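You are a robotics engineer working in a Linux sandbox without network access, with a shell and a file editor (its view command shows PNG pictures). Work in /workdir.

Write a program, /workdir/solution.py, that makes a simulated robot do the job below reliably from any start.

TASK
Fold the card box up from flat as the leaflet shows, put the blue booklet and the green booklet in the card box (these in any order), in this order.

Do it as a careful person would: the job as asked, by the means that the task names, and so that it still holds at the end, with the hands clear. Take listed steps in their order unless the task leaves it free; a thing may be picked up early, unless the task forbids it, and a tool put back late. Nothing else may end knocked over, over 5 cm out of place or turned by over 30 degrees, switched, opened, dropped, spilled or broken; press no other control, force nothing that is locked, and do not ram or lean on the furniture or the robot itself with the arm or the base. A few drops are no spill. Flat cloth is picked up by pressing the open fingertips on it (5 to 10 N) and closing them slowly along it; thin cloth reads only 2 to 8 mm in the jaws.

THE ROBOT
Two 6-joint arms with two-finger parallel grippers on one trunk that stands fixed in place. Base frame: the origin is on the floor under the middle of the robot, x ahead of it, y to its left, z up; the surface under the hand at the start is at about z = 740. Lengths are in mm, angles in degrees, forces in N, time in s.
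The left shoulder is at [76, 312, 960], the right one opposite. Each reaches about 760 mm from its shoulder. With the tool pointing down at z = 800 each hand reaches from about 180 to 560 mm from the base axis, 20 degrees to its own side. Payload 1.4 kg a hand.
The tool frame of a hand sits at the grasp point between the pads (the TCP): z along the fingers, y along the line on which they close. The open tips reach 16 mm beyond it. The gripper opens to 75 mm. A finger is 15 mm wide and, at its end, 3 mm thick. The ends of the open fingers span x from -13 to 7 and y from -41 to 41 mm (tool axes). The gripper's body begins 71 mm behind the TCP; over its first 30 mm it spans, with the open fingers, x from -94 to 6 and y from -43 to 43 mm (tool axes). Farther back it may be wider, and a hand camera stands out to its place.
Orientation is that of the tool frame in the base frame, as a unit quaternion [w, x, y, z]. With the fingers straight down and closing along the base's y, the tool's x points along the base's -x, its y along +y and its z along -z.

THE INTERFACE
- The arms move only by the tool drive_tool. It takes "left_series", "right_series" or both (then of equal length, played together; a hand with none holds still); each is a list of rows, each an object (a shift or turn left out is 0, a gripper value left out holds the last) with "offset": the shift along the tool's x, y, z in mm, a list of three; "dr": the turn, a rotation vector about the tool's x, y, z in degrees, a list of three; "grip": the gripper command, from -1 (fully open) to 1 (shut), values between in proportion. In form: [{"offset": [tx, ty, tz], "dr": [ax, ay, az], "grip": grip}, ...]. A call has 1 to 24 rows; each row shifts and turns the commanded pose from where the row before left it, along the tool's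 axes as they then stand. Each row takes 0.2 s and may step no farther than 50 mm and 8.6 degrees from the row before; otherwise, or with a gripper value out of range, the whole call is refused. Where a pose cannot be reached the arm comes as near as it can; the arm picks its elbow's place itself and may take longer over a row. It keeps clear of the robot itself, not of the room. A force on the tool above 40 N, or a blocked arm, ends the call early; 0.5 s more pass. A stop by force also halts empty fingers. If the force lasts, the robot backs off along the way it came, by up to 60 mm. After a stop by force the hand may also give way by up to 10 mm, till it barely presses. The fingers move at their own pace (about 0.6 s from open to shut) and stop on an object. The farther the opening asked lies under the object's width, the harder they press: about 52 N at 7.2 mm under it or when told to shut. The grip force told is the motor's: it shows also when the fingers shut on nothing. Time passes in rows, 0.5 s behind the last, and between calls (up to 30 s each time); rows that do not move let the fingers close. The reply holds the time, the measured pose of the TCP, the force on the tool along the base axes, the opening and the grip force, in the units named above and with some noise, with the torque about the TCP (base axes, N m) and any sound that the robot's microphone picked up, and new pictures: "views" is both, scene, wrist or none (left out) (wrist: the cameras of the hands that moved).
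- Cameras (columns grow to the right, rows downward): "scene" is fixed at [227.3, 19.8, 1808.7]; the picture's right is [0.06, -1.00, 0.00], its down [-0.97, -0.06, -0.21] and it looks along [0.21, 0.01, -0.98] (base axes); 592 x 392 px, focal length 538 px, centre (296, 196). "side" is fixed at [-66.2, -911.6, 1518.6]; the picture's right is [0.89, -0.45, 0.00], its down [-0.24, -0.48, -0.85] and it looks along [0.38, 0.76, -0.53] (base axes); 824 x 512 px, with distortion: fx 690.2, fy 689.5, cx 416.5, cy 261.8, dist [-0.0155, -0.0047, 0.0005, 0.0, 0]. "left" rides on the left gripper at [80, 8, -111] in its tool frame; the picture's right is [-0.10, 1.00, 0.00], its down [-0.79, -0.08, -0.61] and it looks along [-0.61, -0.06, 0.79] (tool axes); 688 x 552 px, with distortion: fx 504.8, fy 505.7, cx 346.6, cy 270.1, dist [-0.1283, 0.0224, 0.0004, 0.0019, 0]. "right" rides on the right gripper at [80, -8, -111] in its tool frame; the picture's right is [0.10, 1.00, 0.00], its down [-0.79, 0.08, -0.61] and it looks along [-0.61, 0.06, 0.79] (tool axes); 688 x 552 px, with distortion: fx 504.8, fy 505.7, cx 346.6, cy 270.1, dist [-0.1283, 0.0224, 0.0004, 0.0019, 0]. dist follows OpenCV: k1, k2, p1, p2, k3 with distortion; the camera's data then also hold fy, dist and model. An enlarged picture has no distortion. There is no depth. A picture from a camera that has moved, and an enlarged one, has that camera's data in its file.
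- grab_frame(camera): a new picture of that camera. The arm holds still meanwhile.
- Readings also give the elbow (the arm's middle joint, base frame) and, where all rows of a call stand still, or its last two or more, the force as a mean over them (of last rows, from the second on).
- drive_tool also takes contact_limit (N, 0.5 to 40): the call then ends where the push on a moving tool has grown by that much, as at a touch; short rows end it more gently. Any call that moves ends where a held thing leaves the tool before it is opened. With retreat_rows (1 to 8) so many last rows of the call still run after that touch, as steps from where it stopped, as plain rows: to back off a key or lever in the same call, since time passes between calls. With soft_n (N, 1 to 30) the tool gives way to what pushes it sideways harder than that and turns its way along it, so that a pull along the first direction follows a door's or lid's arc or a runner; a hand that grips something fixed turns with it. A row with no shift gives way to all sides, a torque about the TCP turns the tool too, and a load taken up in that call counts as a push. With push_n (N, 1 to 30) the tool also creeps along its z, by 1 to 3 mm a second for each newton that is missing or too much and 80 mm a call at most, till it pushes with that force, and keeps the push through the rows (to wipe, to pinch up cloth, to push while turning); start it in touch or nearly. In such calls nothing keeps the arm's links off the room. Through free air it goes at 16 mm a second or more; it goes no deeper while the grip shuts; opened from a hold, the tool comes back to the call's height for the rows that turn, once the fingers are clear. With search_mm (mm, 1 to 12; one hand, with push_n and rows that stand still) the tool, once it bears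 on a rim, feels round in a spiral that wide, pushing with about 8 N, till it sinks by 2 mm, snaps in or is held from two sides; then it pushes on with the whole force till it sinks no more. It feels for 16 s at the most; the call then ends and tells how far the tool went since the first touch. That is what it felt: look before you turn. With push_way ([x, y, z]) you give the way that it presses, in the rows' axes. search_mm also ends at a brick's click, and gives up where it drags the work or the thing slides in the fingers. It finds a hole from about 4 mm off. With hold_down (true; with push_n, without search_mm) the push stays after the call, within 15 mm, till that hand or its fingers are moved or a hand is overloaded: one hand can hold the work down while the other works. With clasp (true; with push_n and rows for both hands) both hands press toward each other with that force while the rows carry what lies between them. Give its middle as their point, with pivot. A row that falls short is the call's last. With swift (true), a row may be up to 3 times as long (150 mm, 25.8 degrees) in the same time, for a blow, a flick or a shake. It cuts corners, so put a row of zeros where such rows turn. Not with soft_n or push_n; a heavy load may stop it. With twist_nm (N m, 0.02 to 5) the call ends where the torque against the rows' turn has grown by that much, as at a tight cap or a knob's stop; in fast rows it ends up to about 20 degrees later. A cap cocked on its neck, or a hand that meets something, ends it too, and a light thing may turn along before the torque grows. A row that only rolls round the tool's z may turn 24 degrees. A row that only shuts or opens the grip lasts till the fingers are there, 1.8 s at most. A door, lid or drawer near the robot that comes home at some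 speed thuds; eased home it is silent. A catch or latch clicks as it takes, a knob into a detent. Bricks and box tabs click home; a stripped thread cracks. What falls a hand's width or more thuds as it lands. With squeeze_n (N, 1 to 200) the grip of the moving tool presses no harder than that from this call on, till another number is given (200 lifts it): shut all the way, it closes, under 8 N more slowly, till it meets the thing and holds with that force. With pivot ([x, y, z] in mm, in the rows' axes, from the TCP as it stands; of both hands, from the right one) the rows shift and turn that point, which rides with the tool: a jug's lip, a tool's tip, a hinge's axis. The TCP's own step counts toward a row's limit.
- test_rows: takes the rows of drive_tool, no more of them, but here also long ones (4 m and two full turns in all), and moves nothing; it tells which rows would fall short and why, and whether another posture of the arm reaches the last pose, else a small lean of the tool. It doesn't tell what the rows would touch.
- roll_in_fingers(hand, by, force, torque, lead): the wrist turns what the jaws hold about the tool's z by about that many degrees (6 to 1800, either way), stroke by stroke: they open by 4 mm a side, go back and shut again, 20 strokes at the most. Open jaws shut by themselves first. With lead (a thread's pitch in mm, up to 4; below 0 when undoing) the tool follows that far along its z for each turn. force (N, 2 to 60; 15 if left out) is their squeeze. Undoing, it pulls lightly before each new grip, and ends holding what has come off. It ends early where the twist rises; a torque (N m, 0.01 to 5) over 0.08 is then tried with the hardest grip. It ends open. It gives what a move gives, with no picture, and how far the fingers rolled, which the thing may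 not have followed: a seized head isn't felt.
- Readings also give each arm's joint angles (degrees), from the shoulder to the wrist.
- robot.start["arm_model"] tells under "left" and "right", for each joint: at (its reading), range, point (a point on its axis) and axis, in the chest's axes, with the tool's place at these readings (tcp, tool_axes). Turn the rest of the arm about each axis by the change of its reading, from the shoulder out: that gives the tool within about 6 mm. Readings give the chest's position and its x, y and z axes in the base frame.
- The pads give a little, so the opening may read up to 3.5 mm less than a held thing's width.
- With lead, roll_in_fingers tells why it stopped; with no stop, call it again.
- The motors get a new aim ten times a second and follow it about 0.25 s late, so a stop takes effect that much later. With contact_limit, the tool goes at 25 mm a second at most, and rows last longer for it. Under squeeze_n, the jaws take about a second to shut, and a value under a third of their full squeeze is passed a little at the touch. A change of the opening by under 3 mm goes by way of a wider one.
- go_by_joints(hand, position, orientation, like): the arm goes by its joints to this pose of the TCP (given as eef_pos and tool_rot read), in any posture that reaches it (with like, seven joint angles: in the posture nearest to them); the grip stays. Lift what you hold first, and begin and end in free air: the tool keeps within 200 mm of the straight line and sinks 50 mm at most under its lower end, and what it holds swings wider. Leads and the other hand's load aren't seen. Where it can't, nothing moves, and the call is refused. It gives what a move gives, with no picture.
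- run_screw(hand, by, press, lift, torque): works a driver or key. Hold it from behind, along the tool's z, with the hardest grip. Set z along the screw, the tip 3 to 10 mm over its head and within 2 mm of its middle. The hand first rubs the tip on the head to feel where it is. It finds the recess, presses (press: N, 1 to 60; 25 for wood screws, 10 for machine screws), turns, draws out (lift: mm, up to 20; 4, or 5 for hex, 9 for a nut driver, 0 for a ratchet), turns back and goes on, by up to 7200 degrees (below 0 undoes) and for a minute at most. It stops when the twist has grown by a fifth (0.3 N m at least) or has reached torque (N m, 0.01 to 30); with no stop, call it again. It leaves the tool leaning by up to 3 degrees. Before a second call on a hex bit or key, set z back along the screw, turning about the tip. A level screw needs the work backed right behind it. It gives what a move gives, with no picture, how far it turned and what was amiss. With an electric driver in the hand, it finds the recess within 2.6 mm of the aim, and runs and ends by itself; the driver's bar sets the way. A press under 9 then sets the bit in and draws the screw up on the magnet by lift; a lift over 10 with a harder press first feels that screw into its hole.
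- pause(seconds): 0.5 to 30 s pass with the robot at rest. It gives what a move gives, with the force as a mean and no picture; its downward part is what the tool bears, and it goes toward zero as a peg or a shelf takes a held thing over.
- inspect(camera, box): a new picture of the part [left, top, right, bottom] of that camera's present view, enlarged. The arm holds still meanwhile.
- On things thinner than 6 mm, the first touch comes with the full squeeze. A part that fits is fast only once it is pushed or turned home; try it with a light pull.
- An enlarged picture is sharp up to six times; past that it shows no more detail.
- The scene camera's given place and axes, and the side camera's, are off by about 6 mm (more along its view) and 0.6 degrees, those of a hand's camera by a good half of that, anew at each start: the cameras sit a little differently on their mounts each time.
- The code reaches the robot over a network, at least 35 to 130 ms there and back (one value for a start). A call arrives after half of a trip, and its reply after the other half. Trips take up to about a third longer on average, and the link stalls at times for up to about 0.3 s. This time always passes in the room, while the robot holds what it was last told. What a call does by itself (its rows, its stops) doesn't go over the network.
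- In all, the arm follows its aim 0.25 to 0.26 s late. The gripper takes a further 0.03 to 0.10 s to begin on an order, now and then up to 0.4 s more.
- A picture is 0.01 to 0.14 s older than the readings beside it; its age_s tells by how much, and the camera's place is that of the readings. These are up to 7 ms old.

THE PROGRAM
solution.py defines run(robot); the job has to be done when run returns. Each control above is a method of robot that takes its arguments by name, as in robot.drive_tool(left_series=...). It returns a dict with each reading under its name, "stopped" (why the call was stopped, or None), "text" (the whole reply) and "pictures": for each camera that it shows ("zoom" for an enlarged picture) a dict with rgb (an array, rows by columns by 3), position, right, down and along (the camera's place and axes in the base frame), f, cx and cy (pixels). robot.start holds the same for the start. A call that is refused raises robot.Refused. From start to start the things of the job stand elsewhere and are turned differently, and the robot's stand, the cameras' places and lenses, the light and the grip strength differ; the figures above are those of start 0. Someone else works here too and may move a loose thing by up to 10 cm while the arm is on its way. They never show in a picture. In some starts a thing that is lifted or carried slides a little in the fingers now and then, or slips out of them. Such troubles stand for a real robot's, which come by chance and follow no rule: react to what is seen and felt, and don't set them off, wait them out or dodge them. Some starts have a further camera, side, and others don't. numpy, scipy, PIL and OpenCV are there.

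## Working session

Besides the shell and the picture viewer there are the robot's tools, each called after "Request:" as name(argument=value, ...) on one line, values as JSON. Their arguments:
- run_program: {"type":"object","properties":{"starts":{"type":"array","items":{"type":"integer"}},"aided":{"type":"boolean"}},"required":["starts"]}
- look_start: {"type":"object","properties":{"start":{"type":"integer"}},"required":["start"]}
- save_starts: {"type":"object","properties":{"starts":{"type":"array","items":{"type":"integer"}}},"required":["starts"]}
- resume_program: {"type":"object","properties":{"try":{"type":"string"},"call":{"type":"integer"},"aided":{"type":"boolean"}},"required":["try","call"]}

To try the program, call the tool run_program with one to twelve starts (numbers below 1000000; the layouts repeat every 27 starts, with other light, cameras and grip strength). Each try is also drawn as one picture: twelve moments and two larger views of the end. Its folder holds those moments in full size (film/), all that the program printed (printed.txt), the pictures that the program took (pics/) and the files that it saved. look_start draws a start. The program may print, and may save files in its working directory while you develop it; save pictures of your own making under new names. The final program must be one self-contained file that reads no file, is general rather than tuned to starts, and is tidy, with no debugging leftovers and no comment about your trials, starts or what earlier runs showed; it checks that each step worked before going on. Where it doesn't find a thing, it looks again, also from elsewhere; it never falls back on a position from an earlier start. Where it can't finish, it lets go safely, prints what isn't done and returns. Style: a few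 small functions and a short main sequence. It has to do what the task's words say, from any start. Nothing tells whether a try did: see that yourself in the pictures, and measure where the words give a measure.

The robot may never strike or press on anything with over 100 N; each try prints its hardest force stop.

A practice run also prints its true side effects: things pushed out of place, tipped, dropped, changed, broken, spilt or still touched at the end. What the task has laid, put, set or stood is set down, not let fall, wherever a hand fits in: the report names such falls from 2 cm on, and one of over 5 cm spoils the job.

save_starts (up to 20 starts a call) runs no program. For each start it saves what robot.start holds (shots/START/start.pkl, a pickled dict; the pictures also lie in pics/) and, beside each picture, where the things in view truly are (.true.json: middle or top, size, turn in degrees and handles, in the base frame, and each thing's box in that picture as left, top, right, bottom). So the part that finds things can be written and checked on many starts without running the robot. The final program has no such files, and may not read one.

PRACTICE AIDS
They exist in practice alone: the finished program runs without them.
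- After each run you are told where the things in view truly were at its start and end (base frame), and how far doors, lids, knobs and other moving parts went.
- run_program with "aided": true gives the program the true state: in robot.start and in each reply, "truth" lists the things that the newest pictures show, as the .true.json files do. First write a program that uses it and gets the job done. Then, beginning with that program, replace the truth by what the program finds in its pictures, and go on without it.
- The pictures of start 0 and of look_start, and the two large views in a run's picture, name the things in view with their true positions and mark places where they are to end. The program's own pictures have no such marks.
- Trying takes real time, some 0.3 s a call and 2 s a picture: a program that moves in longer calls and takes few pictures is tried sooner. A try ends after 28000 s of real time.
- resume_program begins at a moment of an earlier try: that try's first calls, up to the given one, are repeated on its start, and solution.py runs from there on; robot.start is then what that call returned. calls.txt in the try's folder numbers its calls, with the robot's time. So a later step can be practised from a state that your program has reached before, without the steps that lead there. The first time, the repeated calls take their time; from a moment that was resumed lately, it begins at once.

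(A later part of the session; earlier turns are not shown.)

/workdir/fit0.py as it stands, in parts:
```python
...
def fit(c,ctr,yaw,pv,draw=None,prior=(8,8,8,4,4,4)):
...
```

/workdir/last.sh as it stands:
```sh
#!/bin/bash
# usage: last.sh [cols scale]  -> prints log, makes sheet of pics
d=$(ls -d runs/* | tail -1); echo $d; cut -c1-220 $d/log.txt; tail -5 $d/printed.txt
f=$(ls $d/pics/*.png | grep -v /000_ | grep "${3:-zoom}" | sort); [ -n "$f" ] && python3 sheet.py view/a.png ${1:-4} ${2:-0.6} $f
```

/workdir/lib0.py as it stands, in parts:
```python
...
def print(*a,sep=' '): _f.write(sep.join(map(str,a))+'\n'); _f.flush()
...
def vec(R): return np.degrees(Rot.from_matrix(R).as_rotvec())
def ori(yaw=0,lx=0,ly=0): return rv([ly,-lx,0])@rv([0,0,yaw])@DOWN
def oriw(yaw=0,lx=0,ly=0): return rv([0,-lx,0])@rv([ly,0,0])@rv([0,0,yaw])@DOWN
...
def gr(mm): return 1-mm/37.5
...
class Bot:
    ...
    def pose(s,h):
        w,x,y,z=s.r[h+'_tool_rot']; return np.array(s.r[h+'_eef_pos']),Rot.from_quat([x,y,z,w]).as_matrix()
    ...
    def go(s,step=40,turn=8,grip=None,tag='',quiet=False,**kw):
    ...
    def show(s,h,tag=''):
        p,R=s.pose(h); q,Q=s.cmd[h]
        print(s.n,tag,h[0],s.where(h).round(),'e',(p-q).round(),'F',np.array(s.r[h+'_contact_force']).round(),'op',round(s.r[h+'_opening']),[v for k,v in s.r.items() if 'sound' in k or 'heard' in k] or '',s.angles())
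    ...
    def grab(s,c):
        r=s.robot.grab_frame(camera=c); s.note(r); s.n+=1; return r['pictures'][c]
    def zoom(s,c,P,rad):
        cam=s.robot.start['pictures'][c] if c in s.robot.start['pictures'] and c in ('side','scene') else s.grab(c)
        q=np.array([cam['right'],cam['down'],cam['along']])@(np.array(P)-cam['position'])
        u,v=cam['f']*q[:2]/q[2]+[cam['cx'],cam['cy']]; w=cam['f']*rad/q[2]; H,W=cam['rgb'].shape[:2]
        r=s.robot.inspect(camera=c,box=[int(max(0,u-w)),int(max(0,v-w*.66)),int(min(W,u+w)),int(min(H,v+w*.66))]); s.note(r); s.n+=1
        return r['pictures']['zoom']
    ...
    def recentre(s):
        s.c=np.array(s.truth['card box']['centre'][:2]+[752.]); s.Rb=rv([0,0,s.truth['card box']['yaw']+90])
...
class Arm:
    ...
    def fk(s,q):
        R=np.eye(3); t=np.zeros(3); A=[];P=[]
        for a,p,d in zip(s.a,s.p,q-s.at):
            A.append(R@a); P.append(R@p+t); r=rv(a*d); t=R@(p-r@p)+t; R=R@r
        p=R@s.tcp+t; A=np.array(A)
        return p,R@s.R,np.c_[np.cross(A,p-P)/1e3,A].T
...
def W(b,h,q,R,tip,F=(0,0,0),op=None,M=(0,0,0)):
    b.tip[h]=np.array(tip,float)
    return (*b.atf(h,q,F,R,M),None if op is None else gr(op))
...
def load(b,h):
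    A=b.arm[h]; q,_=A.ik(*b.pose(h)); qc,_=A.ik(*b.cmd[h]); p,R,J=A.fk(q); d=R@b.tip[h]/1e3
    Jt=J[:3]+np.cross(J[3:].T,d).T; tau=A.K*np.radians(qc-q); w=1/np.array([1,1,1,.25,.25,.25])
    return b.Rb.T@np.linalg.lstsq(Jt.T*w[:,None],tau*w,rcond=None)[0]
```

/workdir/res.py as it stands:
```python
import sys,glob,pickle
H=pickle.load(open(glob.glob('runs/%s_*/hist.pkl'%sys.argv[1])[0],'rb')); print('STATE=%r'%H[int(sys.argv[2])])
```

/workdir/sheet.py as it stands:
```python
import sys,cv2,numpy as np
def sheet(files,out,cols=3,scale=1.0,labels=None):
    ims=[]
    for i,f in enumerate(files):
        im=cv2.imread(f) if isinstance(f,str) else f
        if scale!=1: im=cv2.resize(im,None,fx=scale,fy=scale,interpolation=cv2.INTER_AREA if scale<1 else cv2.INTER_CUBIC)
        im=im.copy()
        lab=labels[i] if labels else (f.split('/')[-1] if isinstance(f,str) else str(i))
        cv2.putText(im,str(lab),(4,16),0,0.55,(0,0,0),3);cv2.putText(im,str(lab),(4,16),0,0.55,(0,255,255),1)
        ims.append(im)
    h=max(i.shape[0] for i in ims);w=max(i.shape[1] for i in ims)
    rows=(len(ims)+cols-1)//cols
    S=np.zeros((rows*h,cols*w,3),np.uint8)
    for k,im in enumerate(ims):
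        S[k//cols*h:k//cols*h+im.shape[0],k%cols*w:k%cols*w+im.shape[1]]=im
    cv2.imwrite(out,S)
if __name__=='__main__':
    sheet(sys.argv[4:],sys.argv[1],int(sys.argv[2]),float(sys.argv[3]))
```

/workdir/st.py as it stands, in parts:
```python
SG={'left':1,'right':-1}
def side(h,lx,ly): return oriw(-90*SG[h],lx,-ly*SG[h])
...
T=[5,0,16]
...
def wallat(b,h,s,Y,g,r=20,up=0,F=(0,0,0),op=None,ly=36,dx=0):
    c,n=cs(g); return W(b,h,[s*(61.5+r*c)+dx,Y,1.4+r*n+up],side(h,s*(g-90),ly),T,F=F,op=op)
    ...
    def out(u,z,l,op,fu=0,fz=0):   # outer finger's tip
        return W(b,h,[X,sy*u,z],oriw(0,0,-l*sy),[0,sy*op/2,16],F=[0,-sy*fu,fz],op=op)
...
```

```bash
cd /workdir
python3 -c "
import json
for t in json.load(open('shots/2/pics/000_scene.true.json'))[:0]: pass
" 2>/dev/null; ls shots/2/pics | head -20; python3 - <<'E'
import json,glob
d=json.load(open(glob.glob('/workdir/shots/2/pics/*scene.true.json')[0]))
for t in (d if isinstance(d,list) else d.get('things',d)):
    if 'booklet' in t['name'] or t['name'] in('card box','card box inside'): print(t)
E
cat >> st.py <<'E'
def press(b,h,X=-10,l=55):
    sy=SG[h]; R=oriw(0,0,-l*sy); P=[0,sy*8,0]
    at=lambda z,f=0,u=86: W(b,h,[X,sy*u,z],R,P,F=[0,0,-f],op=0)
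    b.go(**{h:[at(100),at(62)]},step=25,tag='over')
    for f in (4,10,16,22):
        r=b.go(**{h:[at(52,f)]*2},step=10,tag='press %d'%f)
        if 'click' in r['text']: break
    b.go(**{h:[at(56),at(100)]},step=20,tag='pressed')
def book(b,h,name,y):
    t=b.truth[name]; b.recentre(); c=b.Rb.T@(np.array(t['centre'])-b.c); by=b.truth['card box']['yaw']+90
    a=(t['yaw']-by+(90 if t['size'][0]<t['size'][1] else 0)+90)%180-90; R=ori(a); print(name,c,a)
    at=lambda q,R,op=None: W(b,h,q,R,[0,0,16],op=op)
    b.go(**{h:[at([c[0],c[1],110],R,75),at([c[0],c[1],50],R)]},quiet=True); b.go(**{h:at([c[0],c[1],8],R)},step=15,tag='down')
    b.go(**{h:[(*b.cmd[h],1)]*6},squeeze_n=25,tag='grip')
    b.go(**{h:[at([c[0],c[1],100],R),at([0,y,100],ori(0))]},step=25,tag='over'); b.go(**{h:at([0,y,11],ori(0))},step=12,tag='in')
    b.go(**{h:[(*b.cmd[h],gr(63))]*3},tag='open'); b.go(**{h:[at([0,y,100],ori(0)),at([0,SG[h]*260,110],ori(0))]},step=20,tag='out'); print(b.Rb.T@(np.array(b.truth[name]['centre'])-b.c))
E
cat > e38.py <<'E'
def main(robot):
    b=Bot(robot); b.only='right'; b.recentre(); press(b,'right'); b.only='zz'
    b.go(right=W(b,'right',[0,-260,110],ori(0),T),quiet=True); b.recentre()
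    b.go(left=[(*b.cmd['left'],gr(30))]*3,quiet=True); b.go(left=wallat(b,'left',-1,32,88),step=15,quiet=True); b.cmd['left']=b.pose('left')
    b.go(left=[wallat(b,'left',-1,32,88,r=90),W(b,'left',[0,260,110],ori(0),T)],step=20,quiet=True); b.grab('scene')
    book(b,'left','blue booklet',34); book(b,'right','green booklet',-34); b.zoom('side',b.c+[0,0,20],170)
E
python3 res.py 057 112 > state.py; cat lib0.py state.py st.py e38.py > solution.py
```

```text
000_left.json
000_left.png
000_left.true.json
000_right.json
000_right.png
000_right.true.json
000_scene.json
000_scene.png
000_scene.true.json
000_side.json
000_side.png
000_side.true.json
{'name': 'card box', 'centre': [416.0, 18.0, 753.0], 'size': [186.0, 123.0, 3.0], 'yaw': -90.0, 'tilt': 0, 'foot_top_z': [752.0, 755.0], 'box': [261, 199, 340, 256]}
{'name': 'blue booklet', 'centre': [472.0, 320.0, 763.0], 'size': [56.0, 86.0, 22.0], 'yaw': -59.0, 'tilt': 0, 'foot_top_z': [752.0, 774.0], 'box': [402, 243, 440, 285]}
{'name': 'card box inside', 'top': [420.0, 18.0, 755.0], 'size': [142.0, 96.0], 'yaw': -90.0}
{'name': 'green booklet', 'centre': [397.0, -329.0, 762.0], 'size': [56.0, 86.0, 22.0], 'yaw': 54.0, 'tilt': 13, 'foot_top_z': [740.0, 784.0], 'box': [146, 181, 187, 221]}
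```

Request:
resume_program(try="057_start2", call=112, aided=true)

```text
start 2: the program ran to its end; ended at 258 s after 24 calls; force stops 0; side effects: none; picture: runs/058_start2/film.png
truly, at the start (base frame, mm): card box middle [416.0, 18.0, 753.0], turned -90.0 degrees; blue booklet middle [472.0, 320.0, 763.0], turned -59.0 degrees; card box inside top [420.0, 18.0, 755.0], turned -90.0 degrees; green booklet middle [397.0, -329.0, 762.0], turned 54.0 degrees; card box right front ear middle [332.0, -100.0, 753.0], turned to 0.0 degrees (shut 90.0, open 0.0); card box left front ear middle [331.0, 134.0, 753.0], turned to 0.0 degrees (shut 90.0, open 0.0); card box right outer wall middle [417.0, -100.0, 753.0], turned to 0.0 degrees (shut 90.0, open 0.0); card box right wall top middle [417.0, -127.0, 753.0], turned to 0.0 degrees (shut 90.0, open 0.0); card box front wall middle [330.0, 17.0, 753.0], turned to -0.0 degrees (shut 90.0, open 0.0); card box left outer wall middle [415.0, 135.0, 753.0], turned to 0.0 degrees (shut 90.0, open 0.0); card box left wall top middle [415.0, 163.0, 753.0], turned to 0.0 degrees (shut 90.0, open 0.0); card box right inner wall middle [417.0, -154.0, 753.0], turned to 0.0 degrees (shut 90.0, open 0.0); card box left inner wall middle [415.0, 189.0, 753.0], turned to 0.0 degrees (shut 90.0, open 0.0); blue work board middle [406.0, 18.0, 746.0], turned -90.0 degrees; card box right back ear middle [501.0, -99.0, 753.0], turned to 0.0 degrees (shut 90.0, open 0.0); card box left back ear middle [500.0, 135.0, 753.0], turned to 0.0 degrees (shut 90.0, open 0.0)
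truly, at the end (base frame, mm): card box middle [415.0, 31.0, 753.0], turned -79.0 degrees; blue booklet middle [411.0, 67.0, 766.0], turned -79.0 degrees; card box inside top [419.0, 32.0, 755.0], turned -79.0 degrees; green booklet middle [418.0, -2.0, 766.0], turned 104.0 degrees; card box right wall top middle [432.0, -57.0, 802.0], turned to 81.1 degrees (shut 90.0, open 0.0); card box left wall top middle [398.0, 120.0, 802.0], turned to 80.3 degrees (shut 90.0, open 0.0); card box right outer wall middle [433.0, -61.0, 778.0], turned to 89.4 degrees (shut 90.0, open 0.0); card box left outer wall middle [398.0, 123.0, 778.0], turned to 89.5 degrees (shut 90.0, open 0.0); card box right inner wall middle [432.0, -54.0, 779.0], turned to 97.9 degrees (shut 90.0, open 0.0); card box right back ear middle [468.0, -50.0, 778.0], turned to 89.5 degrees (shut 90.0, open 0.0); card box right front ear middle [398.0, -64.0, 777.0], turned to 89.5 degrees (shut 90.0, open 0.0); card box left inner wall middle [399.0, 116.0, 779.0], turned to 98.7 degrees (shut 90.0, open 0.0); card box left back ear middle [433.0, 127.0, 778.0], turned to 89.5 degrees (shut 90.0, open 0.0); card box left front ear middle [364.0, 113.0, 777.0], turned to 89.5 degrees (shut 90.0, open 0.0); blue work board middle [406.0, 18.0, 746.0], turned -90.0 degrees; card box front wall middle [354.0, 19.0, 778.0], turned to 88.6 degrees (shut 90.0, open 0.0)
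truly, parts that move: card box right front ear turns from 90 (shut) to 0 (open) degrees: 0 at the start, -0.1 to 159.6 on the way, 89.5 at the end; card box left front ear turns from 90 (shut) to 0 (open) degrees: 0 at the start, 0 to 90.1 on the way, 89.5 at the end; card box right outer wall turns from 90 (shut) to 0 (open) degrees: 0 at the start, 0 to 90.6 on the way, 89.4 at the end; card box right wall top turns from 90 (shut) to 0 (open) degrees: 0 at the start, 0 to 98.6 on the way, 81.1 at the end; card box front wall turns from 90 (shut) to 0 (open) degrees: -0 at the start, -0 to 89.1 on the way, 88.6 at the end; card box left outer wall turns from 90 (shut) to 0 (open) degrees: 0 at the start, 0 to 90.6 on the way, 89.5 at the end; card box left wall top turns from 90 (shut) to 0 (open) degrees: 0 at the start, 0 to 99.4 on the way, 80.3 at the end; card box right inner wall turns from 90 (shut) to 0 (open) degrees: 0 at the start, 0 to 109.7 on the way, 97.9 at the end
```

```bash
cd /workdir && ./last.sh 1 0.8 | cut -c1-150
```

```text
runs/058_start2
113 over r [-10 -86 64] e [0 0 2] F [-1 0 1] op 0  rwt=77 rfe=89 riw=101 row=89 rbe=89 box 0 0 2 y10 t0
   NOTE heard: click, click
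114 press 4 r [-13 -87 51] e [-1 4 16] F [3 0 2] op 0 ['click, click'] rwt=81 rfe=89 riw=97 row=89 rbe=89 box 0 0 2 y10 t0
115 pressed r [-12 -87 96] e [-2 -2 -4] F [0 1 -1] op 0  rwt=81 rfe=89 riw=97 row=89 rbe=89 box 0 0 2 y10 t0
blue booklet [111.1 272.8 11] 20.0
122 down l [114 270 13] e [3 -2 5] F [-1 -1 1] op 75   box 0 0 1 y11 t0
123 grip l [114 270 11] e [3 -2 3] F [-1 0 0] op 56   box 0 0 1 y11 t0
124 over l [1 34 102] e [1 1 2] F [-2 2 -1] op 56   box 0 0 1 y11 t0
125 in l [3 33 16] e [3 -1 4] F [0 -1 0] op 56   box 0 0 1 y11 t0
126 open l [2 33 15] e [2 -1 4] F [0 -1 1] op 63   box 0 0 1 y11 t0
127 out l [2 259 109] e [2 0 -1] F [5 -1 0] op 63   box 0 0 1 y11 t0
[2.9 36.1 14]
green booklet [-86.6 -350.9 10] -47.0
129 down r [-85 -353 10] e [2 -2 2] F [0 1 1] op 75   box 0 0 1 y11 t0
130 grip r [-86 -352 8] e [1 -1 0] F [0 0 0] op 58   box 0 0 1 y11 t0
131 over r [0 -36 100] e [0 -2 0] F [-7 -5 -1] op 57   box 0 0 1 y11 t0
132 in r [-3 -35 21] e [-3 -1 10] F [-2 -2 3] op 57   box 0 0 1 y11 t0
133 open r [-3 -36 14] e [-3 -2 3] F [-1 0 1] op 63   box 0 0 1 y11 t0
134 out r [-1 -260 107] e [-1 0 -3] F [-3 0 -1] op 63   box 0 0 1 y11 t0
[-3.4 -33 14]
```

```bash
cd /workdir
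cat fit0.py; cat rect.py; python3 - <<'E'
import pickle
s=pickle.load(open('/workdir/shots/2/start.pkl','rb'))
print([k for k in s]); print({k:(v if k!='rgb' else v.shape) for k,v in s['pictures']['left'].items()})
E
```

```text
import numpy as np,cv2,pickle,sys
from scipy.spatial.transform import Rotation as Rot
from scipy.optimize import least_squares
from scipy.ndimage import map_coordinates
from rect import project,load
np.set_printoptions(precision=1,suppress=True,linewidth=200)
Q=[(109.7,0),(109.7,90.1),(107.2,90.1),(105.5,122),(92,147),(69.3,147),(65,143),(63,141.3),(59,141.3),(56,194),(45,194),(43,197.3),(23,197.3),(21,194),(0,194)]
def outline():
    q=np.array(Q,float); h=np.r_[q,q[::-1][1:]*[-1,1]]; o=np.r_[h,-h[1:]]
    polys=[o]+[np.array([(19.5,84.4),(19.5,89.2),(45.6,89.2),(45.6,84.4),(19.5,84.4)])[::sx*sy]*[sx,sy] for sx in(1,-1) for sy in (1,-1)]
    P=[];N=[]
    for o in polys:
        for a,b in zip(o[:-1],o[1:]):
            L=np.linalg.norm(b-a)
            if L<4.5: continue
            t=(b-a)/L
            for s in np.linspace(2,L-2,int(L/3)): P.append(a+t*s);N.append([t[1],-t[0]])
    return np.array(P),np.array(N)
OP,ON=outline()
def moved(c,x,pv):
    d=dict(c); R=Rot.from_rotvec(np.radians(x[3:])).as_matrix()
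    d['position']=R@(c['position']-pv)+pv+x[:3]
    for k in('right','down','along'): d[k]=R@c[k]
    return d
def fit(c,ctr,yaw,pv,draw=None,prior=(8,8,8,4,4,4)):
    im=cv2.GaussianBlur(c['rgb'].astype(np.float32),(0,0),1.0); s=(im[...,0]-im[...,2])/(im.sum(2)+10); v=im.max(2)
    Rz=Rot.from_euler('z',yaw,degrees=True).as_matrix()
    N=np.c_[ON,0*ON[:,0]]@Rz.T; P=np.c_[OP,0*OP[:,0]]@Rz.T+[ctr[0],ctr[1],755]
    x=np.zeros(6)
    for rng in (70,50,30,16,8,5,4):
        d=moved(c,x,pv); PP=P.copy(); PP[((d['position']-P)*N).sum(1)>0,2]=752.2
        uv=project(d,PP); T=np.cross(N,[0,0,1]); t=project(d,PP+T)-uv; n=np.c_[t[:,1],-t[:,0]]; n/=np.linalg.norm(n,axis=1)[:,None]
        n*=np.sign((n*(project(d,PP+N)-uv)).sum(1))[:,None]
        k=np.arange(-rng,rng+.1,.5); S=uv[:,None]+n[:,None]*k[None,:,None]
        pr=map_coordinates(s,[S[...,1],S[...,0]],order=1,cval=np.nan); vv=map_coordinates(v,[S[...,1],S[...,0]],order=1,cval=0)
        g=np.nan_to_num(pr[:,:-6]-pr[:,6:])*(pr[:,6:]<0.03)*(pr[:,:-6]>0.03)*(vv[:,:-6]>25)
        j=g.argmax(1); q=(PP-d['position']); ok=(g.max(1)>0.1)&(q@d['along']>0.6*np.linalg.norm(q,axis=1))
        tg=uv+n*k[j+3][:,None]
        f=lambda x: np.r_[((project(moved(c,x,pv),PP[ok])-tg[ok])*n[ok]).sum(1)/max(1,rng/6),x/prior]
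        x=least_squares(f,x,loss='cauchy').x
    res=f(x)[:-6]
    if draw is not None:
        o=c['rgb'][:,:,::-1].copy()
        for a,k in zip(project(moved(c,x,pv),PP),ok):
            if abs(a).max()<2000: cv2.circle(o,tuple(a.round().astype(int)),1,(0,255,0) if k else (0,0,255),-1)
        draw.append(o)
    return x,ok.sum(),np.median(abs(res))
if __name__=='__main__':
    from sheet import sheet
    D=[]
    for h,pic,r,cmd in pickle.load(open('runs/004_start2/log.pkl','rb')):
        x,n,e=fit(pic,(416,17.6),0.3,np.array(r[h+'_eef_pos']),D); print(h,r[h+'_eef_pos'],x,n,round(e,2))
    sheet(D,'view/a.png',5,0.55)
    import json
    for i in range(0,27,2):
        s=pickle.load(open(f'shots/{i}/start.pkl','rb')); t=json.load(open(f'shots/{i}/pics/000_scene.true.json'))['things'][0]
        for h in('left','right'):
            x,n,e=fit(s['pictures'][h],t['centre'],t['yaw']+90,np.array(s[h+'_eef_pos']))
            if n>100: print(i,h,x,n,round(e,2))
import json,cv2,numpy as np
def load(p):
    c=json.load(open(p+'.json')); c={k:(np.array(v) if isinstance(v,list) else v) for k,v in c.items()}
    c['rgb']=cv2.imread(p+'.png')[:,:,::-1].copy(); return c
def project(c,P):
    R=np.array([c['right'],c['down'],c['along']]); q=(np.asarray(P,float)-c['position'])@R.T
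    x,y=q[...,0]/q[...,2],q[...,1]/q[...,2]
    if 'dist' in c:
        k1,k2,p1,p2,k3=c['dist']; r=x*x+y*y; g=1+k1*r+k2*r*r+k3*r**3
        x,y=x*g+2*p1*x*y+p2*(r+2*x*x),y*g+p1*(r+2*y*y)+2*p2*x*y
    return np.stack([c['f']*x+c['cx'],c.get('fy',c['f'])*y+c['cy']],-1)
def top(c,cx,cy,z,hx,hy,s):
    X,Y=np.meshgrid(np.arange(hx,-hx,-1/s)+cx,np.arange(hy,-hy,-1/s)+cy,indexing='ij')
    uv=project(c,np.stack([X,Y,np.full_like(X,z)],-1)).astype(np.float32)
    return cv2.remap(c['rgb'],uv[...,0],uv[...,1],cv2.INTER_CUBIC)
['stopped', 'text', 'time_s', 'left_eef_pos', 'left_tool_rot', 'left_contact_force', 'left_moment', 'left_opening', 'left_finger_force', 'left_joint angles', 'left_elbow', 'right_eef_pos', 'right_tool_rot', 'right_contact_force', 'right_moment', 'right_opening', 'right_finger_force', 'right_joint angles', 'right_elbow', 'chest position', 'chest axes', 'pictures', 'arm_model']
{'position': array([ 231.4,  128.3, 1075.9]), 'right': array([ 0.0984,  0.9951, -0.0054]), 'down': array([ 0.789 , -0.0747,  0.6099]), 'along': array([ 0.6065, -0.0643, -0.7925]), 'f': 504.8, 'cx': 346.6, 'cy': 270.1, 'fy': 505.7, 'dist': array([-0.1283,  0.0224,  0.0004,  0.0019,  0.    ]), 'model': 'radial', 'age_s': 0.028, 'rgb': (552, 688, 3)}
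```

View /workdir/view/a.png

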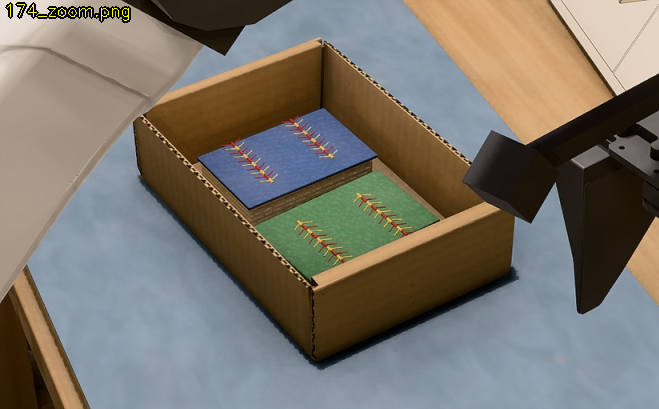

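```bash
cd /workdir && cat > e39.py <<'E'
def main(robot):
    b=Bot(robot); b.recentre(); D=[]; b.only='zz'
    def shot(h,tag):
        p=b.grab(h); D.append((h,tag,p,{k:v for k,v in b.r.items() if k.startswith(h)},b.cmd[h]))
    def mv(h,*w,**k):
        try: b.go(**{h:list(w)},quiet=True,**k); return True
        except Short: b.r=robot.pause(seconds=.5); b.cmd[h]=b.pose(h); return False
    for h in SG: mv(h,W(b,h,[380-b.c[0],SG[h]*330-b.c[1],140],ori(0),T,op=75))
    for h in SG:
        s=SG[h]; E=lambda l,lx=0: oriw(0,lx,-l*s); x0=min(0,400-b.c[0])
        P=[((x0,150,110),E(0)),((x0-25,90,60),E(0)),((x0-25,90,60),E(20)),((x0-25,100,60),E(45)),((x0-25,190,50),E(45)),((x0-25,130,100),E(30,20)),((x0,120,110),oriw(-45*s,10,-10*s)),
           ((x0,110,110),side(h,0,5)),((x0,110,70),side(h,0,32)),((x0+60,110,70),side(h,0,32)),((x0-40,60,90),side(h,25,33)),((x0-40,40,70),side(h,-15,33)),((x0,110,70),side(h,0,32))]
        for i,(q,R) in enumerate(P):
            if mv(h,W(b,h,np.array(q)*[1,s,1],R,T)): shot(h,i)
        for j,R in enumerate((side(h,0,33),E(0),E(45))):
            q=np.array([x0*.5,s*40,0.]); mv(h,W(b,h,q+[0,0,70],R,T,op=0),W(b,h,q+[0,0,22],R,T))
            for f in (5,15):
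                mv(h,*[W(b,h,q+[0,0,3],R,T,F=[0,0,-f])]*2,step=8); shot(h,'touch%d_%d'%(j,f)); b.show(h,'touch')
            mv(h,W(b,h,q+[0,0,70],R,T))
        mv(h,W(b,h,[380-b.c[0],s*330-b.c[1],140],ori(0),T,op=75))
    pickle.dump((D,b.truth,{k:v for k,v in robot.start.items()}),open('cal.pkl','wb'))
E
cat lib0.py st.py e39.py > solution.py
```

```text
(no output)
```

Request:
run_program(starts=[0,13,20], aided=true)

```text
start 0: the program ran to its end; ended at 90 s after 92 calls; force stops 0; side effects: none; picture: runs/059_start0/film.png
truly, at the start (base frame, mm): card box middle [465.0, 30.0, 753.0], turned -91.0 degrees; blue booklet middle [439.0, 358.0, 763.0], turned 36.0 degrees; card box inside top [469.0, 30.0, 755.0], turned -91.0 degrees; green booklet middle [462.0, -293.0, 763.0], turned -82.0 degrees; card box right front ear middle [379.0, -86.0, 753.0], turned to 0.0 degrees (shut 90.0, open 0.0); card box right wall top middle [463.0, -115.0, 753.0], turned to 0.0 degrees (shut 90.0, open 0.0); card box right inner wall middle [463.0, -142.0, 753.0], turned to 0.0 degrees (shut 90.0, open 0.0); card box right outer wall middle [463.0, -87.0, 753.0], turned to 0.0 degrees (shut 90.0, open 0.0); card box front wall middle [379.0, 31.0, 753.0], turned to 0.0 degrees (shut 90.0, open 0.0); blue work board middle [455.0, 30.0, 746.0], turned -91.0 degrees; card box right back ear middle [548.0, -88.0, 753.0], turned to 0.0 degrees (shut 90.0, open 0.0); card box left front ear middle [382.0, 148.0, 753.0], turned to 0.0 degrees (shut 90.0, open 0.0); card box back wall middle [550.0, 29.0, 753.0], turned to 0.0 degrees (shut 90.0, open 0.0); card box left outer wall middle [466.0, 148.0, 753.0], turned to 0.0 degrees (shut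 90.0, open 0.0); card box left wall top middle [467.0, 175.0, 753.0], turned to 0.0 degrees (shut 90.0, open 0.0); card box left inner wall middle [467.0, 202.0, 753.0], turned to 0.0 degrees (shut 90.0, open 0.0)
truly, at the end (base frame, mm): card box middle [457.0, 31.0, 753.0], turned -90.0 degrees; blue booklet middle [439.0, 358.0, 763.0], turned 36.0 degrees; card box inside top [461.0, 31.0, 755.0], turned -90.0 degrees; green booklet middle [462.0, -293.0, 763.0], turned -82.0 degrees; card box left inner wall middle [458.0, 203.0, 754.0], turned to -0.0 degrees (shut 90.0, open 0.0); card box left wall top middle [458.0, 176.0, 754.0], turned to 0.0 degrees (shut 90.0, open 0.0); card box left front ear middle [373.0, 148.0, 754.0], turned to 0.0 degrees (shut 90.0, open 0.0); card box left outer wall middle [458.0, 148.0, 754.0], turned to 0.0 degrees (shut 90.0, open 0.0); card box right inner wall middle [455.0, -141.0, 754.0], turned to -0.0 degrees (shut 90.0, open 0.0); card box right wall top middle [456.0, -114.0, 754.0], turned to -0.0 degrees (shut 90.0, open 0.0); card box left back ear middle [542.0, 147.0, 754.0], turned to 0.0 degrees (shut 90.0, open 0.0); card box right front ear middle [371.0, -85.0, 754.0], turned to 0.0 degrees (shut 90.0, open 0.0); card box right outer wall middle [456.0, -87.0, 754.0], turned to 0.0 degrees (shut 90.0, open 0.0); card box right back ear middle [540.0, -87.0, 754.0], turned to 0.0 degrees (shut 90.0, open 0.0); card box front wall middle [371.0, 31.0, 754.0], turned to 0.0 degrees (shut 90.0, open 0.0); blue work board middle [455.0, 30.0, 746.0], turned -91.0 degrees
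truly, parts that move: card box right front ear turns from 90 (shut) to 0 (open) degrees: 0 at the start, 0 to 0 on the way, 0 at the end; card box right wall top turns from 90 (shut) to 0 (open) degrees: 0 at the start, 0 to 0 on the way, -0 at the end; card box right inner wall turns from 90 (shut) to 0 (open) degrees: 0 at the start, 0 to 0 on the way, -0 at the end; card box right outer wall turns from 90 (shut) to 0 (open) degrees: 0 at the start, 0 to 0 on the way, 0 at the end; card box front wall turns from 90 (shut) to 0 (open) degrees: 0 at the start, 0 to 0 on the way, 0 at the end; card box right back ear turns from 90 (shut) to 0 (open) degrees: 0 at the start, 0 to 0 on the way, 0 at the end; card box left front ear turns from 90 (shut) to 0 (open) degrees: 0 at the start, 0 to 0 on the way, 0 at the end; card box back wall turns from 90 (shut) to 0 (open) degrees: 0 at the start, 0 to 0 on the way, 0 at the end

start 13: the program ran to its end; ended at 92 s after 92 calls; force stops 0; side effects: none; picture: runs/059_start13/film.png
truly, at the start (base frame, mm): card box middle [421.0, 71.0, 753.0], turned -90.0 degrees; blue booklet middle [431.0, 440.0, 759.0], turned -136.0 degrees; card box inside top [425.0, 71.0, 755.0], turned -90.0 degrees; green booklet middle [343.0, -250.0, 763.0], turned -110.0 degrees; card box left front ear middle [336.0, 187.0, 753.0], turned to 0.0 degrees (shut 90.0, open 0.0); card box right front ear middle [337.0, -47.0, 753.0], turned to 0.0 degrees (shut 90.0, open 0.0); card box left wall top middle [420.0, 215.0, 753.0], turned to 0.0 degrees (shut 90.0, open 0.0); card box left outer wall middle [420.0, 188.0, 753.0], turned to 0.0 degrees (shut 90.0, open 0.0); card box left inner wall middle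 [420.0, 242.0, 753.0], turned to 0.0 degrees (shut 90.0, open 0.0); card box front wall middle [335.0, 70.0, 753.0], turned to 0.0 degrees (shut 90.0, open 0.0); card box right outer wall middle [421.0, -47.0, 753.0], turned to 0.0 degrees (shut 90.0, open 0.0); card box right wall top middle [421.0, -74.0, 753.0], turned to 0.0 degrees (shut 90.0, open 0.0); card box right inner wall middle [421.0, -101.0, 753.0], turned to 0.0 degrees (shut 90.0, open 0.0); blue work board middle [411.0, 70.0, 746.0], turned -90.0 degrees; card box left back ear middle [504.0, 188.0, 753.0], turned to 0.0 degrees (shut 90.0, open 0.0); card box back wall middle [506.0, 71.0, 753.0], turned to -0.0 degrees (shut 90.0, open 0.0)
truly, at the end (base frame, mm): card box middle [413.0, 66.0, 753.0], turned -90.0 degrees; blue booklet middle [431.0, 440.0, 759.0], turned -136.0 degrees; card box inside top [417.0, 66.0, 755.0], turned -90.0 degrees; green booklet middle [343.0, -250.0, 763.0], turned -110.0 degrees; card box left inner wall middle [414.0, 237.0, 754.0], turned to -0.0 degrees (shut 90.0, open 0.0); card box left wall top middle [413.0, 211.0, 754.0], turned to 0.0 degrees (shut 90.0, open 0.0); card box left outer wall middle [413.0, 183.0, 753.0], turned to 0.0 degrees (shut 90.0, open 0.0); card box left front ear middle [329.0, 183.0, 754.0], turned to 0.0 degrees (shut 90.0, open 0.0); card box left back ear middle [498.0, 182.0, 754.0], turned to 0.0 degrees (shut 90.0, open 0.0); card box right inner wall middle [412.0, -106.0, 754.0], turned to -0.0 degrees (shut 90.0, open 0.0); card box right wall top middle [412.0, -79.0, 754.0], turned to -0.0 degrees (shut 90.0, open 0.0); blue work board middle [411.0, 70.0, 746.0], turned -90.0 degrees; card box front wall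 middle [327.0, 66.0, 754.0], turned to 0.0 degrees (shut 90.0, open 0.0); card box right outer wall middle [413.0, -52.0, 754.0], turned to 0.0 degrees (shut 90.0, open 0.0); card box right front ear middle [328.0, -51.0, 754.0], turned to 0.0 degrees (shut 90.0, open 0.0); card box back wall middle [499.0, 65.0, 754.0], turned to 0.0 degrees (shut 90.0, open 0.0)
truly, parts that move: card box left front ear turns from 90 (shut) to 0 (open) degrees: 0 at the start, 0 to 0 on the way, 0 at the end; card box right front ear turns from 90 (shut) to 0 (open) degrees: 0 at the start, 0 to 0 on the way, 0 at the end; card box left wall top turns from 90 (shut) to 0 (open) degrees: 0 at the start, 0 to 0 on the way, 0 at the end; card box left outer wall turns from 90 (shut) to 0 (open) degrees: 0 at the start, 0 to 0 on the way, 0 at the end; card box left inner wall turns from 90 (shut) to 0 (open) degrees: 0 at the start, 0 to 0 on the way, -0 at the end; card box front wall turns from 90 (shut) to 0 (open) degrees: 0 at the start, 0 to 0 on the way, 0 at the end; card box right outer wall turns from 90 (shut) to 0 (open) degrees: 0 at the start, 0 to 0 on the way, 0 at the end; card box right wall top turns from 90 (shut) to 0 (open) degrees: 0 at the start, 0 to 0 on the way, -0 at the end

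start 20: the program ran to its end; ended at 92 s after 92 calls; force stops 0; side effects: none; picture: runs/059_start20/film.png
truly, at the start (base frame, mm): card box middle [412.0, -15.0, 753.0], turned -90.0 degrees; blue booklet middle [372.0, 312.0, 763.0], turned 129.0 degrees; card box inside top [416.0, -15.0, 755.0], turned -90.0 degrees; green booklet middle [468.0, -320.0, 763.0], turned 126.0 degrees; card box left inner wall middle [414.0, 157.0, 753.0], turned to 0.0 degrees (shut 90.0, open 0.0); card box right inner wall middle [411.0, -187.0, 753.0], turned to 0.0 degrees (shut 90.0, open 0.0); card box left wall top middle [413.0, 130.0, 753.0], turned to 0.0 degrees (shut 90.0, open 0.0); card box left front ear middle [329.0, 102.0, 753.0], turned to 0.0 degrees (shut 90.0, open 0.0); blue paste cloth middle [582.0, -620.0, 767.0], its own corners [[643.0, -620.0, 755.0], [602.0, -696.0, 746.0], [651.0, -654.0, 746.0], [542.0, -529.0, 741.0]], 20% lying open; card box right front ear middle [327.0, -131.0, 753.0], turned to 0.0 degrees (shut 90.0, open 0.0); card box right wall top middle [411.0, -160.0, 753.0], turned to 0.0 degrees (shut 90.0, open 0.0)
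truly, at the end (base frame, mm): card box middle [403.0, -13.0, 753.0], turned -90.0 degrees; blue booklet middle [372.0, 312.0, 763.0], turned 129.0 degrees; card box inside top [407.0, -13.0, 755.0], turned -90.0 degrees; green booklet middle [468.0, -320.0, 763.0], turned 126.0 degrees; card box right inner wall middle [403.0, -185.0, 754.0], turned to 0.0 degrees (shut 90.0, open 0.0); card box left inner wall middle [404.0, 159.0, 754.0], turned to -0.0 degrees (shut 90.0, open 0.0); card box right wall top middle [403.0, -158.0, 754.0], turned to 0.0 degrees (shut 90.0, open 0.0); card box left wall top middle [404.0, 132.0, 754.0], turned to -0.0 degrees (shut 90.0, open 0.0); card box right outer wall middle [403.0, -131.0, 754.0], turned to 0.0 degrees (shut 90.0, open 0.0); card box right front ear middle [319.0, -130.0, 754.0], turned to 0.0 degrees (shut 90.0, open 0.0); card box right back ear middle [487.0, -130.0, 754.0], turned to 0.0 degrees (shut 90.0, open 0.0); card box left outer wall middle [404.0, 104.0, 754.0], turned to 0.0 degrees (shut 90.0, open 0.0); card box left front ear middle [319.0, 104.0, 754.0], turned to 0.0 degrees (shut 90.0, open 0.0); card box left back ear middle [488.0, 103.0, 754.0], turned to 0.0 degrees (shut 90.0, open 0.0); blue work board middle [402.0, -15.0, 746.0], turned -90.0 degrees; card box front wall middle [318.0, -13.0, 754.0], turned to 0.0 degrees (shut 90.0, open 0.0)
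truly, parts that move: card box left inner wall turns from 90 (shut) to 0 (open) degrees: 0 at the start, 0 to 0 on the way, -0 at the end; card box right inner wall turns from 90 (shut) to 0 (open) degrees: 0 at the start, 0 to 0 on the way, 0 at the end; card box left wall top turns from 90 (shut) to 0 (open) degrees: 0 at the start, 0 to 0 on the way, -0 at the end; card box left front ear turns from 90 (shut) to 0 (open) degrees: 0 at the start, 0 to 0 on the way, 0 at the end; card box right front ear turns from 90 (shut) to 0 (open) degrees: 0 at the start, 0 to 0 on the way, 0 at the end; card box right wall top turns from 90 (shut) to 0 (open) degrees: 0 at the start, 0 to 0 on the way, 0 at the end; card box left outer wall turns from 90 (shut) to 0 (open) degrees: 0 at the start, 0 to 0 on the way, 0 at the end; card box left back ear turns from 90 (shut) to 0 (open) degrees: 0 at the start, 0 to 0 on the way, 0 at the end
```

```bash
cd /workdir && for d in $(ls -d runs/* | tail -3); do echo $d; cut -c1-100 $d/log.txt; tail -3 $d/printed.txt; done
```

```text
runs/059_start0
31 touch l [-41 49 -1] e [4 -2 12] F [-1 1 5] op 0   box 0 0 1 y-1 t0
33 touch l [-42 50 -3] e [31 -23 39] F [-2 2 15] op 0   box 0 0 1 y-1 t0
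37 touch l [-34 42 4] e [1 -2 15] F [-6 2 5] op 0   box -2 1 1 y-1 t0
39 touch l [-34 42 3] e [7 -9 43] F [0 0 15] op 0   box -2 1 1 y-1 t0
43 touch l [-34 44 2] e [4 -6 20] F [0 0 6] op 0   box -2 1 1 y0 t0
45 touch l [-34 45 0] e [17 -27 55] F [-4 0 16] op 0   box -2 1 1 y0 t0
76 touch r [-41 -49 -1] e [5 5 15] F [0 0 6] op 0   box -5 4 1 y0 t0
78 touch r [-42 -50 -3] e [33 31 46] F [-1 -1 15] op 0   box -5 4 1 y0 t0
82 touch r [-35 -42 3] e [0 3 17] F [-3 -2 5] op 0   box -6 2 1 y0 t0
84 touch r [-35 -42 2] e [6 13 48] F [0 0 14] op 0   box -6 3 1 y0 t0
88 touch r [-37 -45 -2] e [3 6 18] F [0 0 4] op 0   box -6 3 1 y0 t0
90 touch r [-38 -46 -4] e [21 31 58] F [-4 -4 17] op 0   box -6 3 1 y0 t0
runs/059_start13
31 touch l [-20 47 -1] e [3 -2 10] F [0 0 4] op 0   box 0 -1 1 y0 t0
33 touch l [-21 48 -2] e [27 -21 33] F [2 1 15] op 0   box 0 -1 1 y0 t0
37 touch l [-12 42 2] e [1 -2 11] F [2 -1 6] op 0   box -1 0 1 y0 t0
39 touch l [-12 43 1] e [7 -7 34] F [1 -1 14] op 0   box -1 0 1 y0 t0
43 touch l [-14 47 -2] e [1 -3 13] F [0 0 5] op 0   box -1 0 1 y0 t0
45 touch l [-14 48 -4] e [11 -22 44] F [-2 0 14] op 0   box -1 0 1 y0 t0
76 touch r [-15 -47 8] e [9 8 25] F [-2 -2 8] op 0   box -3 1 1 y1 t0
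78 touch r [-16 -48 6] e [36 38 57] F [1 0 19] op 0   box -3 1 1 y1 t0
82 touch r [-12 -41 5] e [1 4 20] F [-7 -6 6] op 0   box -6 -2 1 y0 t0
84 touch r [-12 -42 4] e [7 15 52] F [-4 -4 15] op 0   box -6 -2 1 y0 t0
88 touch r [-14 -44 7] e [4 9 28] F [-2 -2 8] op 0   box -6 -2 1 y0 t0
90 touch r [-16 -44 4] e [22 37 68] F [-1 -2 18] op 0   box -6 -2 1 y0 t0
runs/059_start20
31 touch l [-13 43 7] e [7 -10 20] F [0 1 8] op 0   box 0 0 1 y0 t0
33 touch l [-14 44 5] e [33 -35 48] F [0 0 18] op 0   box 0 0 1 y0 t0
37 touch l [-8 42 4] e [1 -2 16] F [0 -1 5] op 0   box -2 2 1 y0 t0
39 touch l [-8 43 2] e [6 -12 42] F [-3 2 14] op 0   box -2 2 1 y0 t0
43 touch l [-9 43 8] e [3 -8 25] F [0 3 8] op 0   box -2 2 1 y0 t0
45 touch l [-10 44 5] e [19 -32 61] F [0 2 18] op 0   box -2 2 1 y0 t0
76 touch r [-16 -47 0] e [3 5 12] F [-4 -2 7] op 0   box -5 5 1 y0 t0
78 touch r [-16 -48 -2] e [30 28 38] F [-1 -1 18] op 0   box -5 5 1 y0 t0
82 touch r [-7 -41 3] e [1 3 13] F [0 1 5] op 0   box -7 4 1 y0 t0
84 touch r [-7 -42 2] e [7 11 39] F [-2 -2 14] op 0   box -7 4 1 y0 t0
88 touch r [-10 -45 1] e [2 6 18] F [0 -2 6] op 0   box -7 4 1 y0 t0
90 touch r [-10 -46 -1] e [16 27 52] F [-1 -1 15] op 0   box -7 4 1 y0 t0
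```

```bash
cd /workdir
cat > ana1.py <<'E'
import sys,os; sys.path.insert(0,'/workdir'); os.chdir('/tmp')
exec(open('/workdir/lib0.py').read()); import builtins; print=builtins.print
from fit0 import fit
from sheet import sheet
np.set_printoptions(linewidth=200,formatter={'float':lambda x:'%5.1f'%x})
n=sys.argv[1]; D,tr,st=pickle.load(open('/workdir/runs/059_start%s/cal.pkl'%n,'rb'))
t=[t for t in st['truth'] if t['name']=='card box'][0]; out=[]; O=[]
for h,tag,p,r,cmd in D:
    if h=='right' and n!='': ctr=np.array(t['centre'][:2])+{'0':[-3,2],'13':[-2,-1],'20':[-4,3]}[n]
    else: ctr=t['centre']
    A=Arm(st['arm_model'][h]); q=np.array(r[h+'_joint angles'])[[0,1,3,4,5,6]]; pp,R,J=A.fk(q); tcp=np.array(r[h+'_eef_pos'])
    w,x,y,z=r[h+'_tool_rot']; Rm=Rot.from_quat([x,y,z,w]).as_matrix()
    x,k,e=fit(p,ctr,t['yaw']+90,tcp,out)
    dq=np.degrees(np.linalg.solve(J,np.r_[x[:3]/1e3,np.radians(x[3:])]))
    print(h[0],'%-9s'%tag,q.round().astype(int),x,'dq',dq,k,'%.2f'%e,'fk %.1f %.1f'%(np.linalg.norm(pp-tcp),np.linalg.norm(vec(R.T@Rm))))
sheet(out[:16],'/workdir/view/a.png',4,0.45)
E
python3 ana1.py 0
```

```text
l 0         [17 33 85 62 90 16] [  2.0  -5.7   1.0  -1.2  -4.7  -1.3] dq [  0.9  -3.9   5.1  -6.1   0.3  -0.3] 200 0.48 fk 0.3 0.1
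l 1         [26 36 91 52 89 25] [  1.0  -8.0   1.3  -1.5  -4.4  -1.2] dq [  1.3  -3.4   4.5  -5.7   0.5   0.1] 251 0.48 fk 0.5 0.1
l 2         [ 18  32 102  40  71  18] [  0.5  -5.3   3.1  -0.9  -4.9  -1.3] dq [  1.1  -3.6   4.5  -5.7   0.6  -0.3] 297 0.01 fk 0.2 0.2
l 3         [  6  34 109  31  46   8] [ -1.8  -0.4   2.8  -0.1  -5.3  -1.0] dq [  0.3  -3.6   4.6  -5.5   0.4  -1.0] 289 0.01 fk 0.1 0.1
l 4         [ -8  39 104  45  46 -12] [ -0.5   2.9  -0.0   0.8  -5.4  -1.0] dq [ -0.3  -3.4   4.4  -5.3   0.2  -1.7] 326 0.01 fk 0.2 0.2
l 5         [  8  12 124  20  62   8] [ -0.4  -1.3   7.9  -0.1  -5.1  -1.0] dq [  0.5  -4.0   3.8  -4.4   0.4  -0.8] 272 0.04 fk 0.6 0.1
l 6         [ 24  22 101  44  84 -23] [ -0.4  -7.1   5.5  -1.2  -4.3  -1.1] dq [  1.3  -3.7   4.2  -4.9   0.7   0.1] 278 0.01 fk 0.1 0.1
l 7         [ 29  28  92  58  85 -61] [ -0.4  -7.9   4.1  -1.5  -3.8  -1.1] dq [  1.3  -3.4   4.0  -4.8   0.5   0.2] 249 0.02 fk 0.4 0.1
l 8         [ 17  24 110  37  60 -71] [ -0.7  -3.2   7.3  -0.6  -4.7  -1.2] dq [  0.8  -4.0   4.3  -4.7   0.7  -0.6] 234 0.01 fk 0.3 0.1
l 9         [ 14  35  92  45  59 -74] [ -0.4  -3.1   6.6  -0.4  -4.6  -1.3] dq [  0.7  -3.9   5.1  -5.3   0.6  -0.8] 249 0.02 fk 0.6 0.1
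l 10        [ 33   2 141  -2  74 -60] [ -6.7  -4.8  13.4  -1.4  -4.2  -1.0] dq [  1.9  -4.5   3.6  -3.5   1.5   0.0] 172 0.05 fk 0.3 0.1
l 11        [ 26  32  99  47  54 -60] [ -0.5  -4.3   3.2  -1.5  -4.6  -0.9] dq [  0.9  -3.7   4.8  -5.8   0.7  -0.0] 123 0.08 fk 0.5 0.1
l 12        [ 17  25 109  37  59 -72] [ -0.2  -2.6   7.1  -0.6  -4.6  -1.1] dq [  0.7  -3.9   4.3  -4.7   0.7  -0.6] 237 0.01 fk 0.4 0.2
l touch0_5  [ 24  41 101  26  61 -62] [ -0.8  -3.6   7.6  -1.0  -4.5  -1.1] dq [  0.8  -3.7   5.2  -5.8   0.9  -0.5] 152 0.01 fk 0.5 0.2
l touch0_15 [ 25  41 101  26  62 -62] [ -0.1  -4.8   8.5  -1.6  -4.5  -1.0] dq [  0.7  -3.7   5.1  -5.9   0.3  -0.4] 154 0.02 fk 0.4 0.0
l touch1_5  [29 58 66 56 90 27] [  2.9  -9.3   1.0  -1.8  -4.1  -1.4] dq [  1.0  -3.3   5.4  -6.6   0.4  -0.3] 117 0.15 fk 0.2 0.1
l touch1_15 [28 58 67 56 90 27] [  2.8  -9.9   1.8  -1.9  -4.1  -1.4] dq [  1.1  -3.4   5.4  -6.5   0.3  -0.3] 118 0.44 fk 0.5 0.1
l touch2_5  [13 52 92 24 47 17] [  0.9  -1.2   5.2  -0.7  -5.0  -1.2] dq [  0.3  -3.0   4.2  -5.4   0.3  -1.3] 120 0.02 fk 0.6 0.2
l touch2_15 [13 53 92 24 48 17] [  1.4  -2.8   6.9  -1.3  -4.8  -1.4] dq [  0.3  -2.8   3.8  -5.0  -0.4  -1.4] 116 0.02 fk 0.5 0.1
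r 0         [25 37 79 64 90 26] [ -3.5   8.8  -1.5   1.7  -3.3  -1.4] dq [  1.1  -3.7   5.8  -5.9  -0.1   2.5] 207 0.07 fk 0.3 0.2
r 1         [34 42 81 56 90 35] [ -3.1   9.7  -1.3   1.8  -2.9  -1.6] dq [  1.2  -2.8   4.7  -5.3   0.1   2.8] 243 0.49 fk 0.2 0.1
r 2         [26 35 98 38 72 29] [ -4.0   8.2   2.7   1.4  -2.9  -1.5] dq [  1.2  -3.3   4.8  -5.6   0.5   2.8] 289 0.39 fk 0.7 0.1
r 3         [ 16  33 112  18  48  24] [ -6.6   4.7   7.3   1.1  -2.8  -1.4] dq [  0.9  -4.1   5.6  -6.5   0.4   3.0] 307 0.02 fk 0.6 0.1
r 4         [  2  34 113  29  46   5] [ -7.0   3.2   5.4   0.6  -3.0  -1.5] dq [  0.2  -4.5   6.3  -6.6  -0.4   2.5] 330 0.01 fk 0.5 0.1
r 5         [ 20  12 125  14  69  21] [ -6.3   6.7   6.3   1.5  -2.8  -1.1] dq [  1.4  -3.7   4.4  -4.8   0.8   2.6] 270 0.02 fk 0.1 0.2
r 6         [ 32  27  93  46  87 -12] [ -6.7   5.3   0.4   2.0  -2.4  -1.5] dq [  0.9  -3.4   5.2  -5.0   0.1   2.5] 289 0.02 fk 0.4 0.1
r 7         [ 37  35  81  61  86 -52] [ -5.9   0.5  -1.3   1.7  -1.9  -1.6] dq [  0.4  -3.4   5.6  -4.9  -0.1   2.0] 248 0.02 fk 0.3 0.1
r 8         [ 26  26 107  31  62 -59] [ -6.9  -0.3   2.3   1.1  -2.0  -1.0] dq [  0.4  -3.3   5.0  -4.7   0.3   1.6] 231 0.02 fk 0.4 0.1
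r 9         [ 23  37  90  40  61 -63] [ -6.6  -1.1   1.9   1.1  -2.0  -1.0] dq [  0.2  -3.7   6.1  -5.5   0.1   1.4] 263 0.02 fk 0.2 0.1
r 10        [ 44  10 132  -3  82 -50] [ -8.8   0.6   2.9   1.9  -1.5  -0.7] dq [  1.2  -2.4   3.7  -4.0   1.0   1.7] 185 0.02 fk 0.5 0.1
r 11        [ 34  35  94  42  55 -47] [ -7.1   0.3   1.0   1.4  -1.9  -1.1] dq [  0.5  -3.6   6.0  -5.9   0.2   1.9] 131 0.15 fk 0.3 0.1
r 12        [ 26  26 106  32  62 -59] [ -5.7  -1.8   2.1   1.2  -1.9  -1.2] dq [  0.1  -3.2   4.9  -4.6   0.1   1.5] 236 0.02 fk 0.6 0.1
r touch0_5  [ 32  44  94  24  64 -52] [ -5.7  -0.7   2.9   1.3  -1.9  -1.1] dq [  0.3  -3.0   5.5  -5.5   0.3   1.5] 158 0.02 fk 0.5 0.1
r touch0_15 [ 32  44  95  24  64 -52] [ -4.9   0.2   4.2   1.9  -2.0  -1.1] dq [  0.2  -3.2   5.6  -5.8  -0.1   1.6] 158 0.02 fk 0.5 0.1
r touch1_5  [35 67 48 65 90 35] [  0.4   9.6  -1.3   2.0  -2.7  -1.5] dq [  0.7  -3.5   6.7  -6.6  -0.1   2.2] 118 0.39 fk 0.2 0.1
r touch1_15 [35 67 48 65 90 35] [  0.4  10.3  -0.5   2.2  -2.7  -1.4] dq [  0.7  -3.5   6.6  -6.5  -0.3   2.2] 118 0.45 fk 0.2 0.1
r touch2_5  [21 53 92 16 50 29] [ -3.6   3.6   9.0   1.4  -2.5  -1.4] dq [  0.5  -3.6   5.8  -6.7   0.2   2.5] 119 0.01 fk 0.3 0.2
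r touch2_15 [21 53 92 16 50 29] [  0.1  -0.2 -45.2  18.7  -4.3  64.3] dq [ -4.5  36.2 -57.7  60.3 -37.3 -77.7] 31 0.31 fk 0.6 0.2
```

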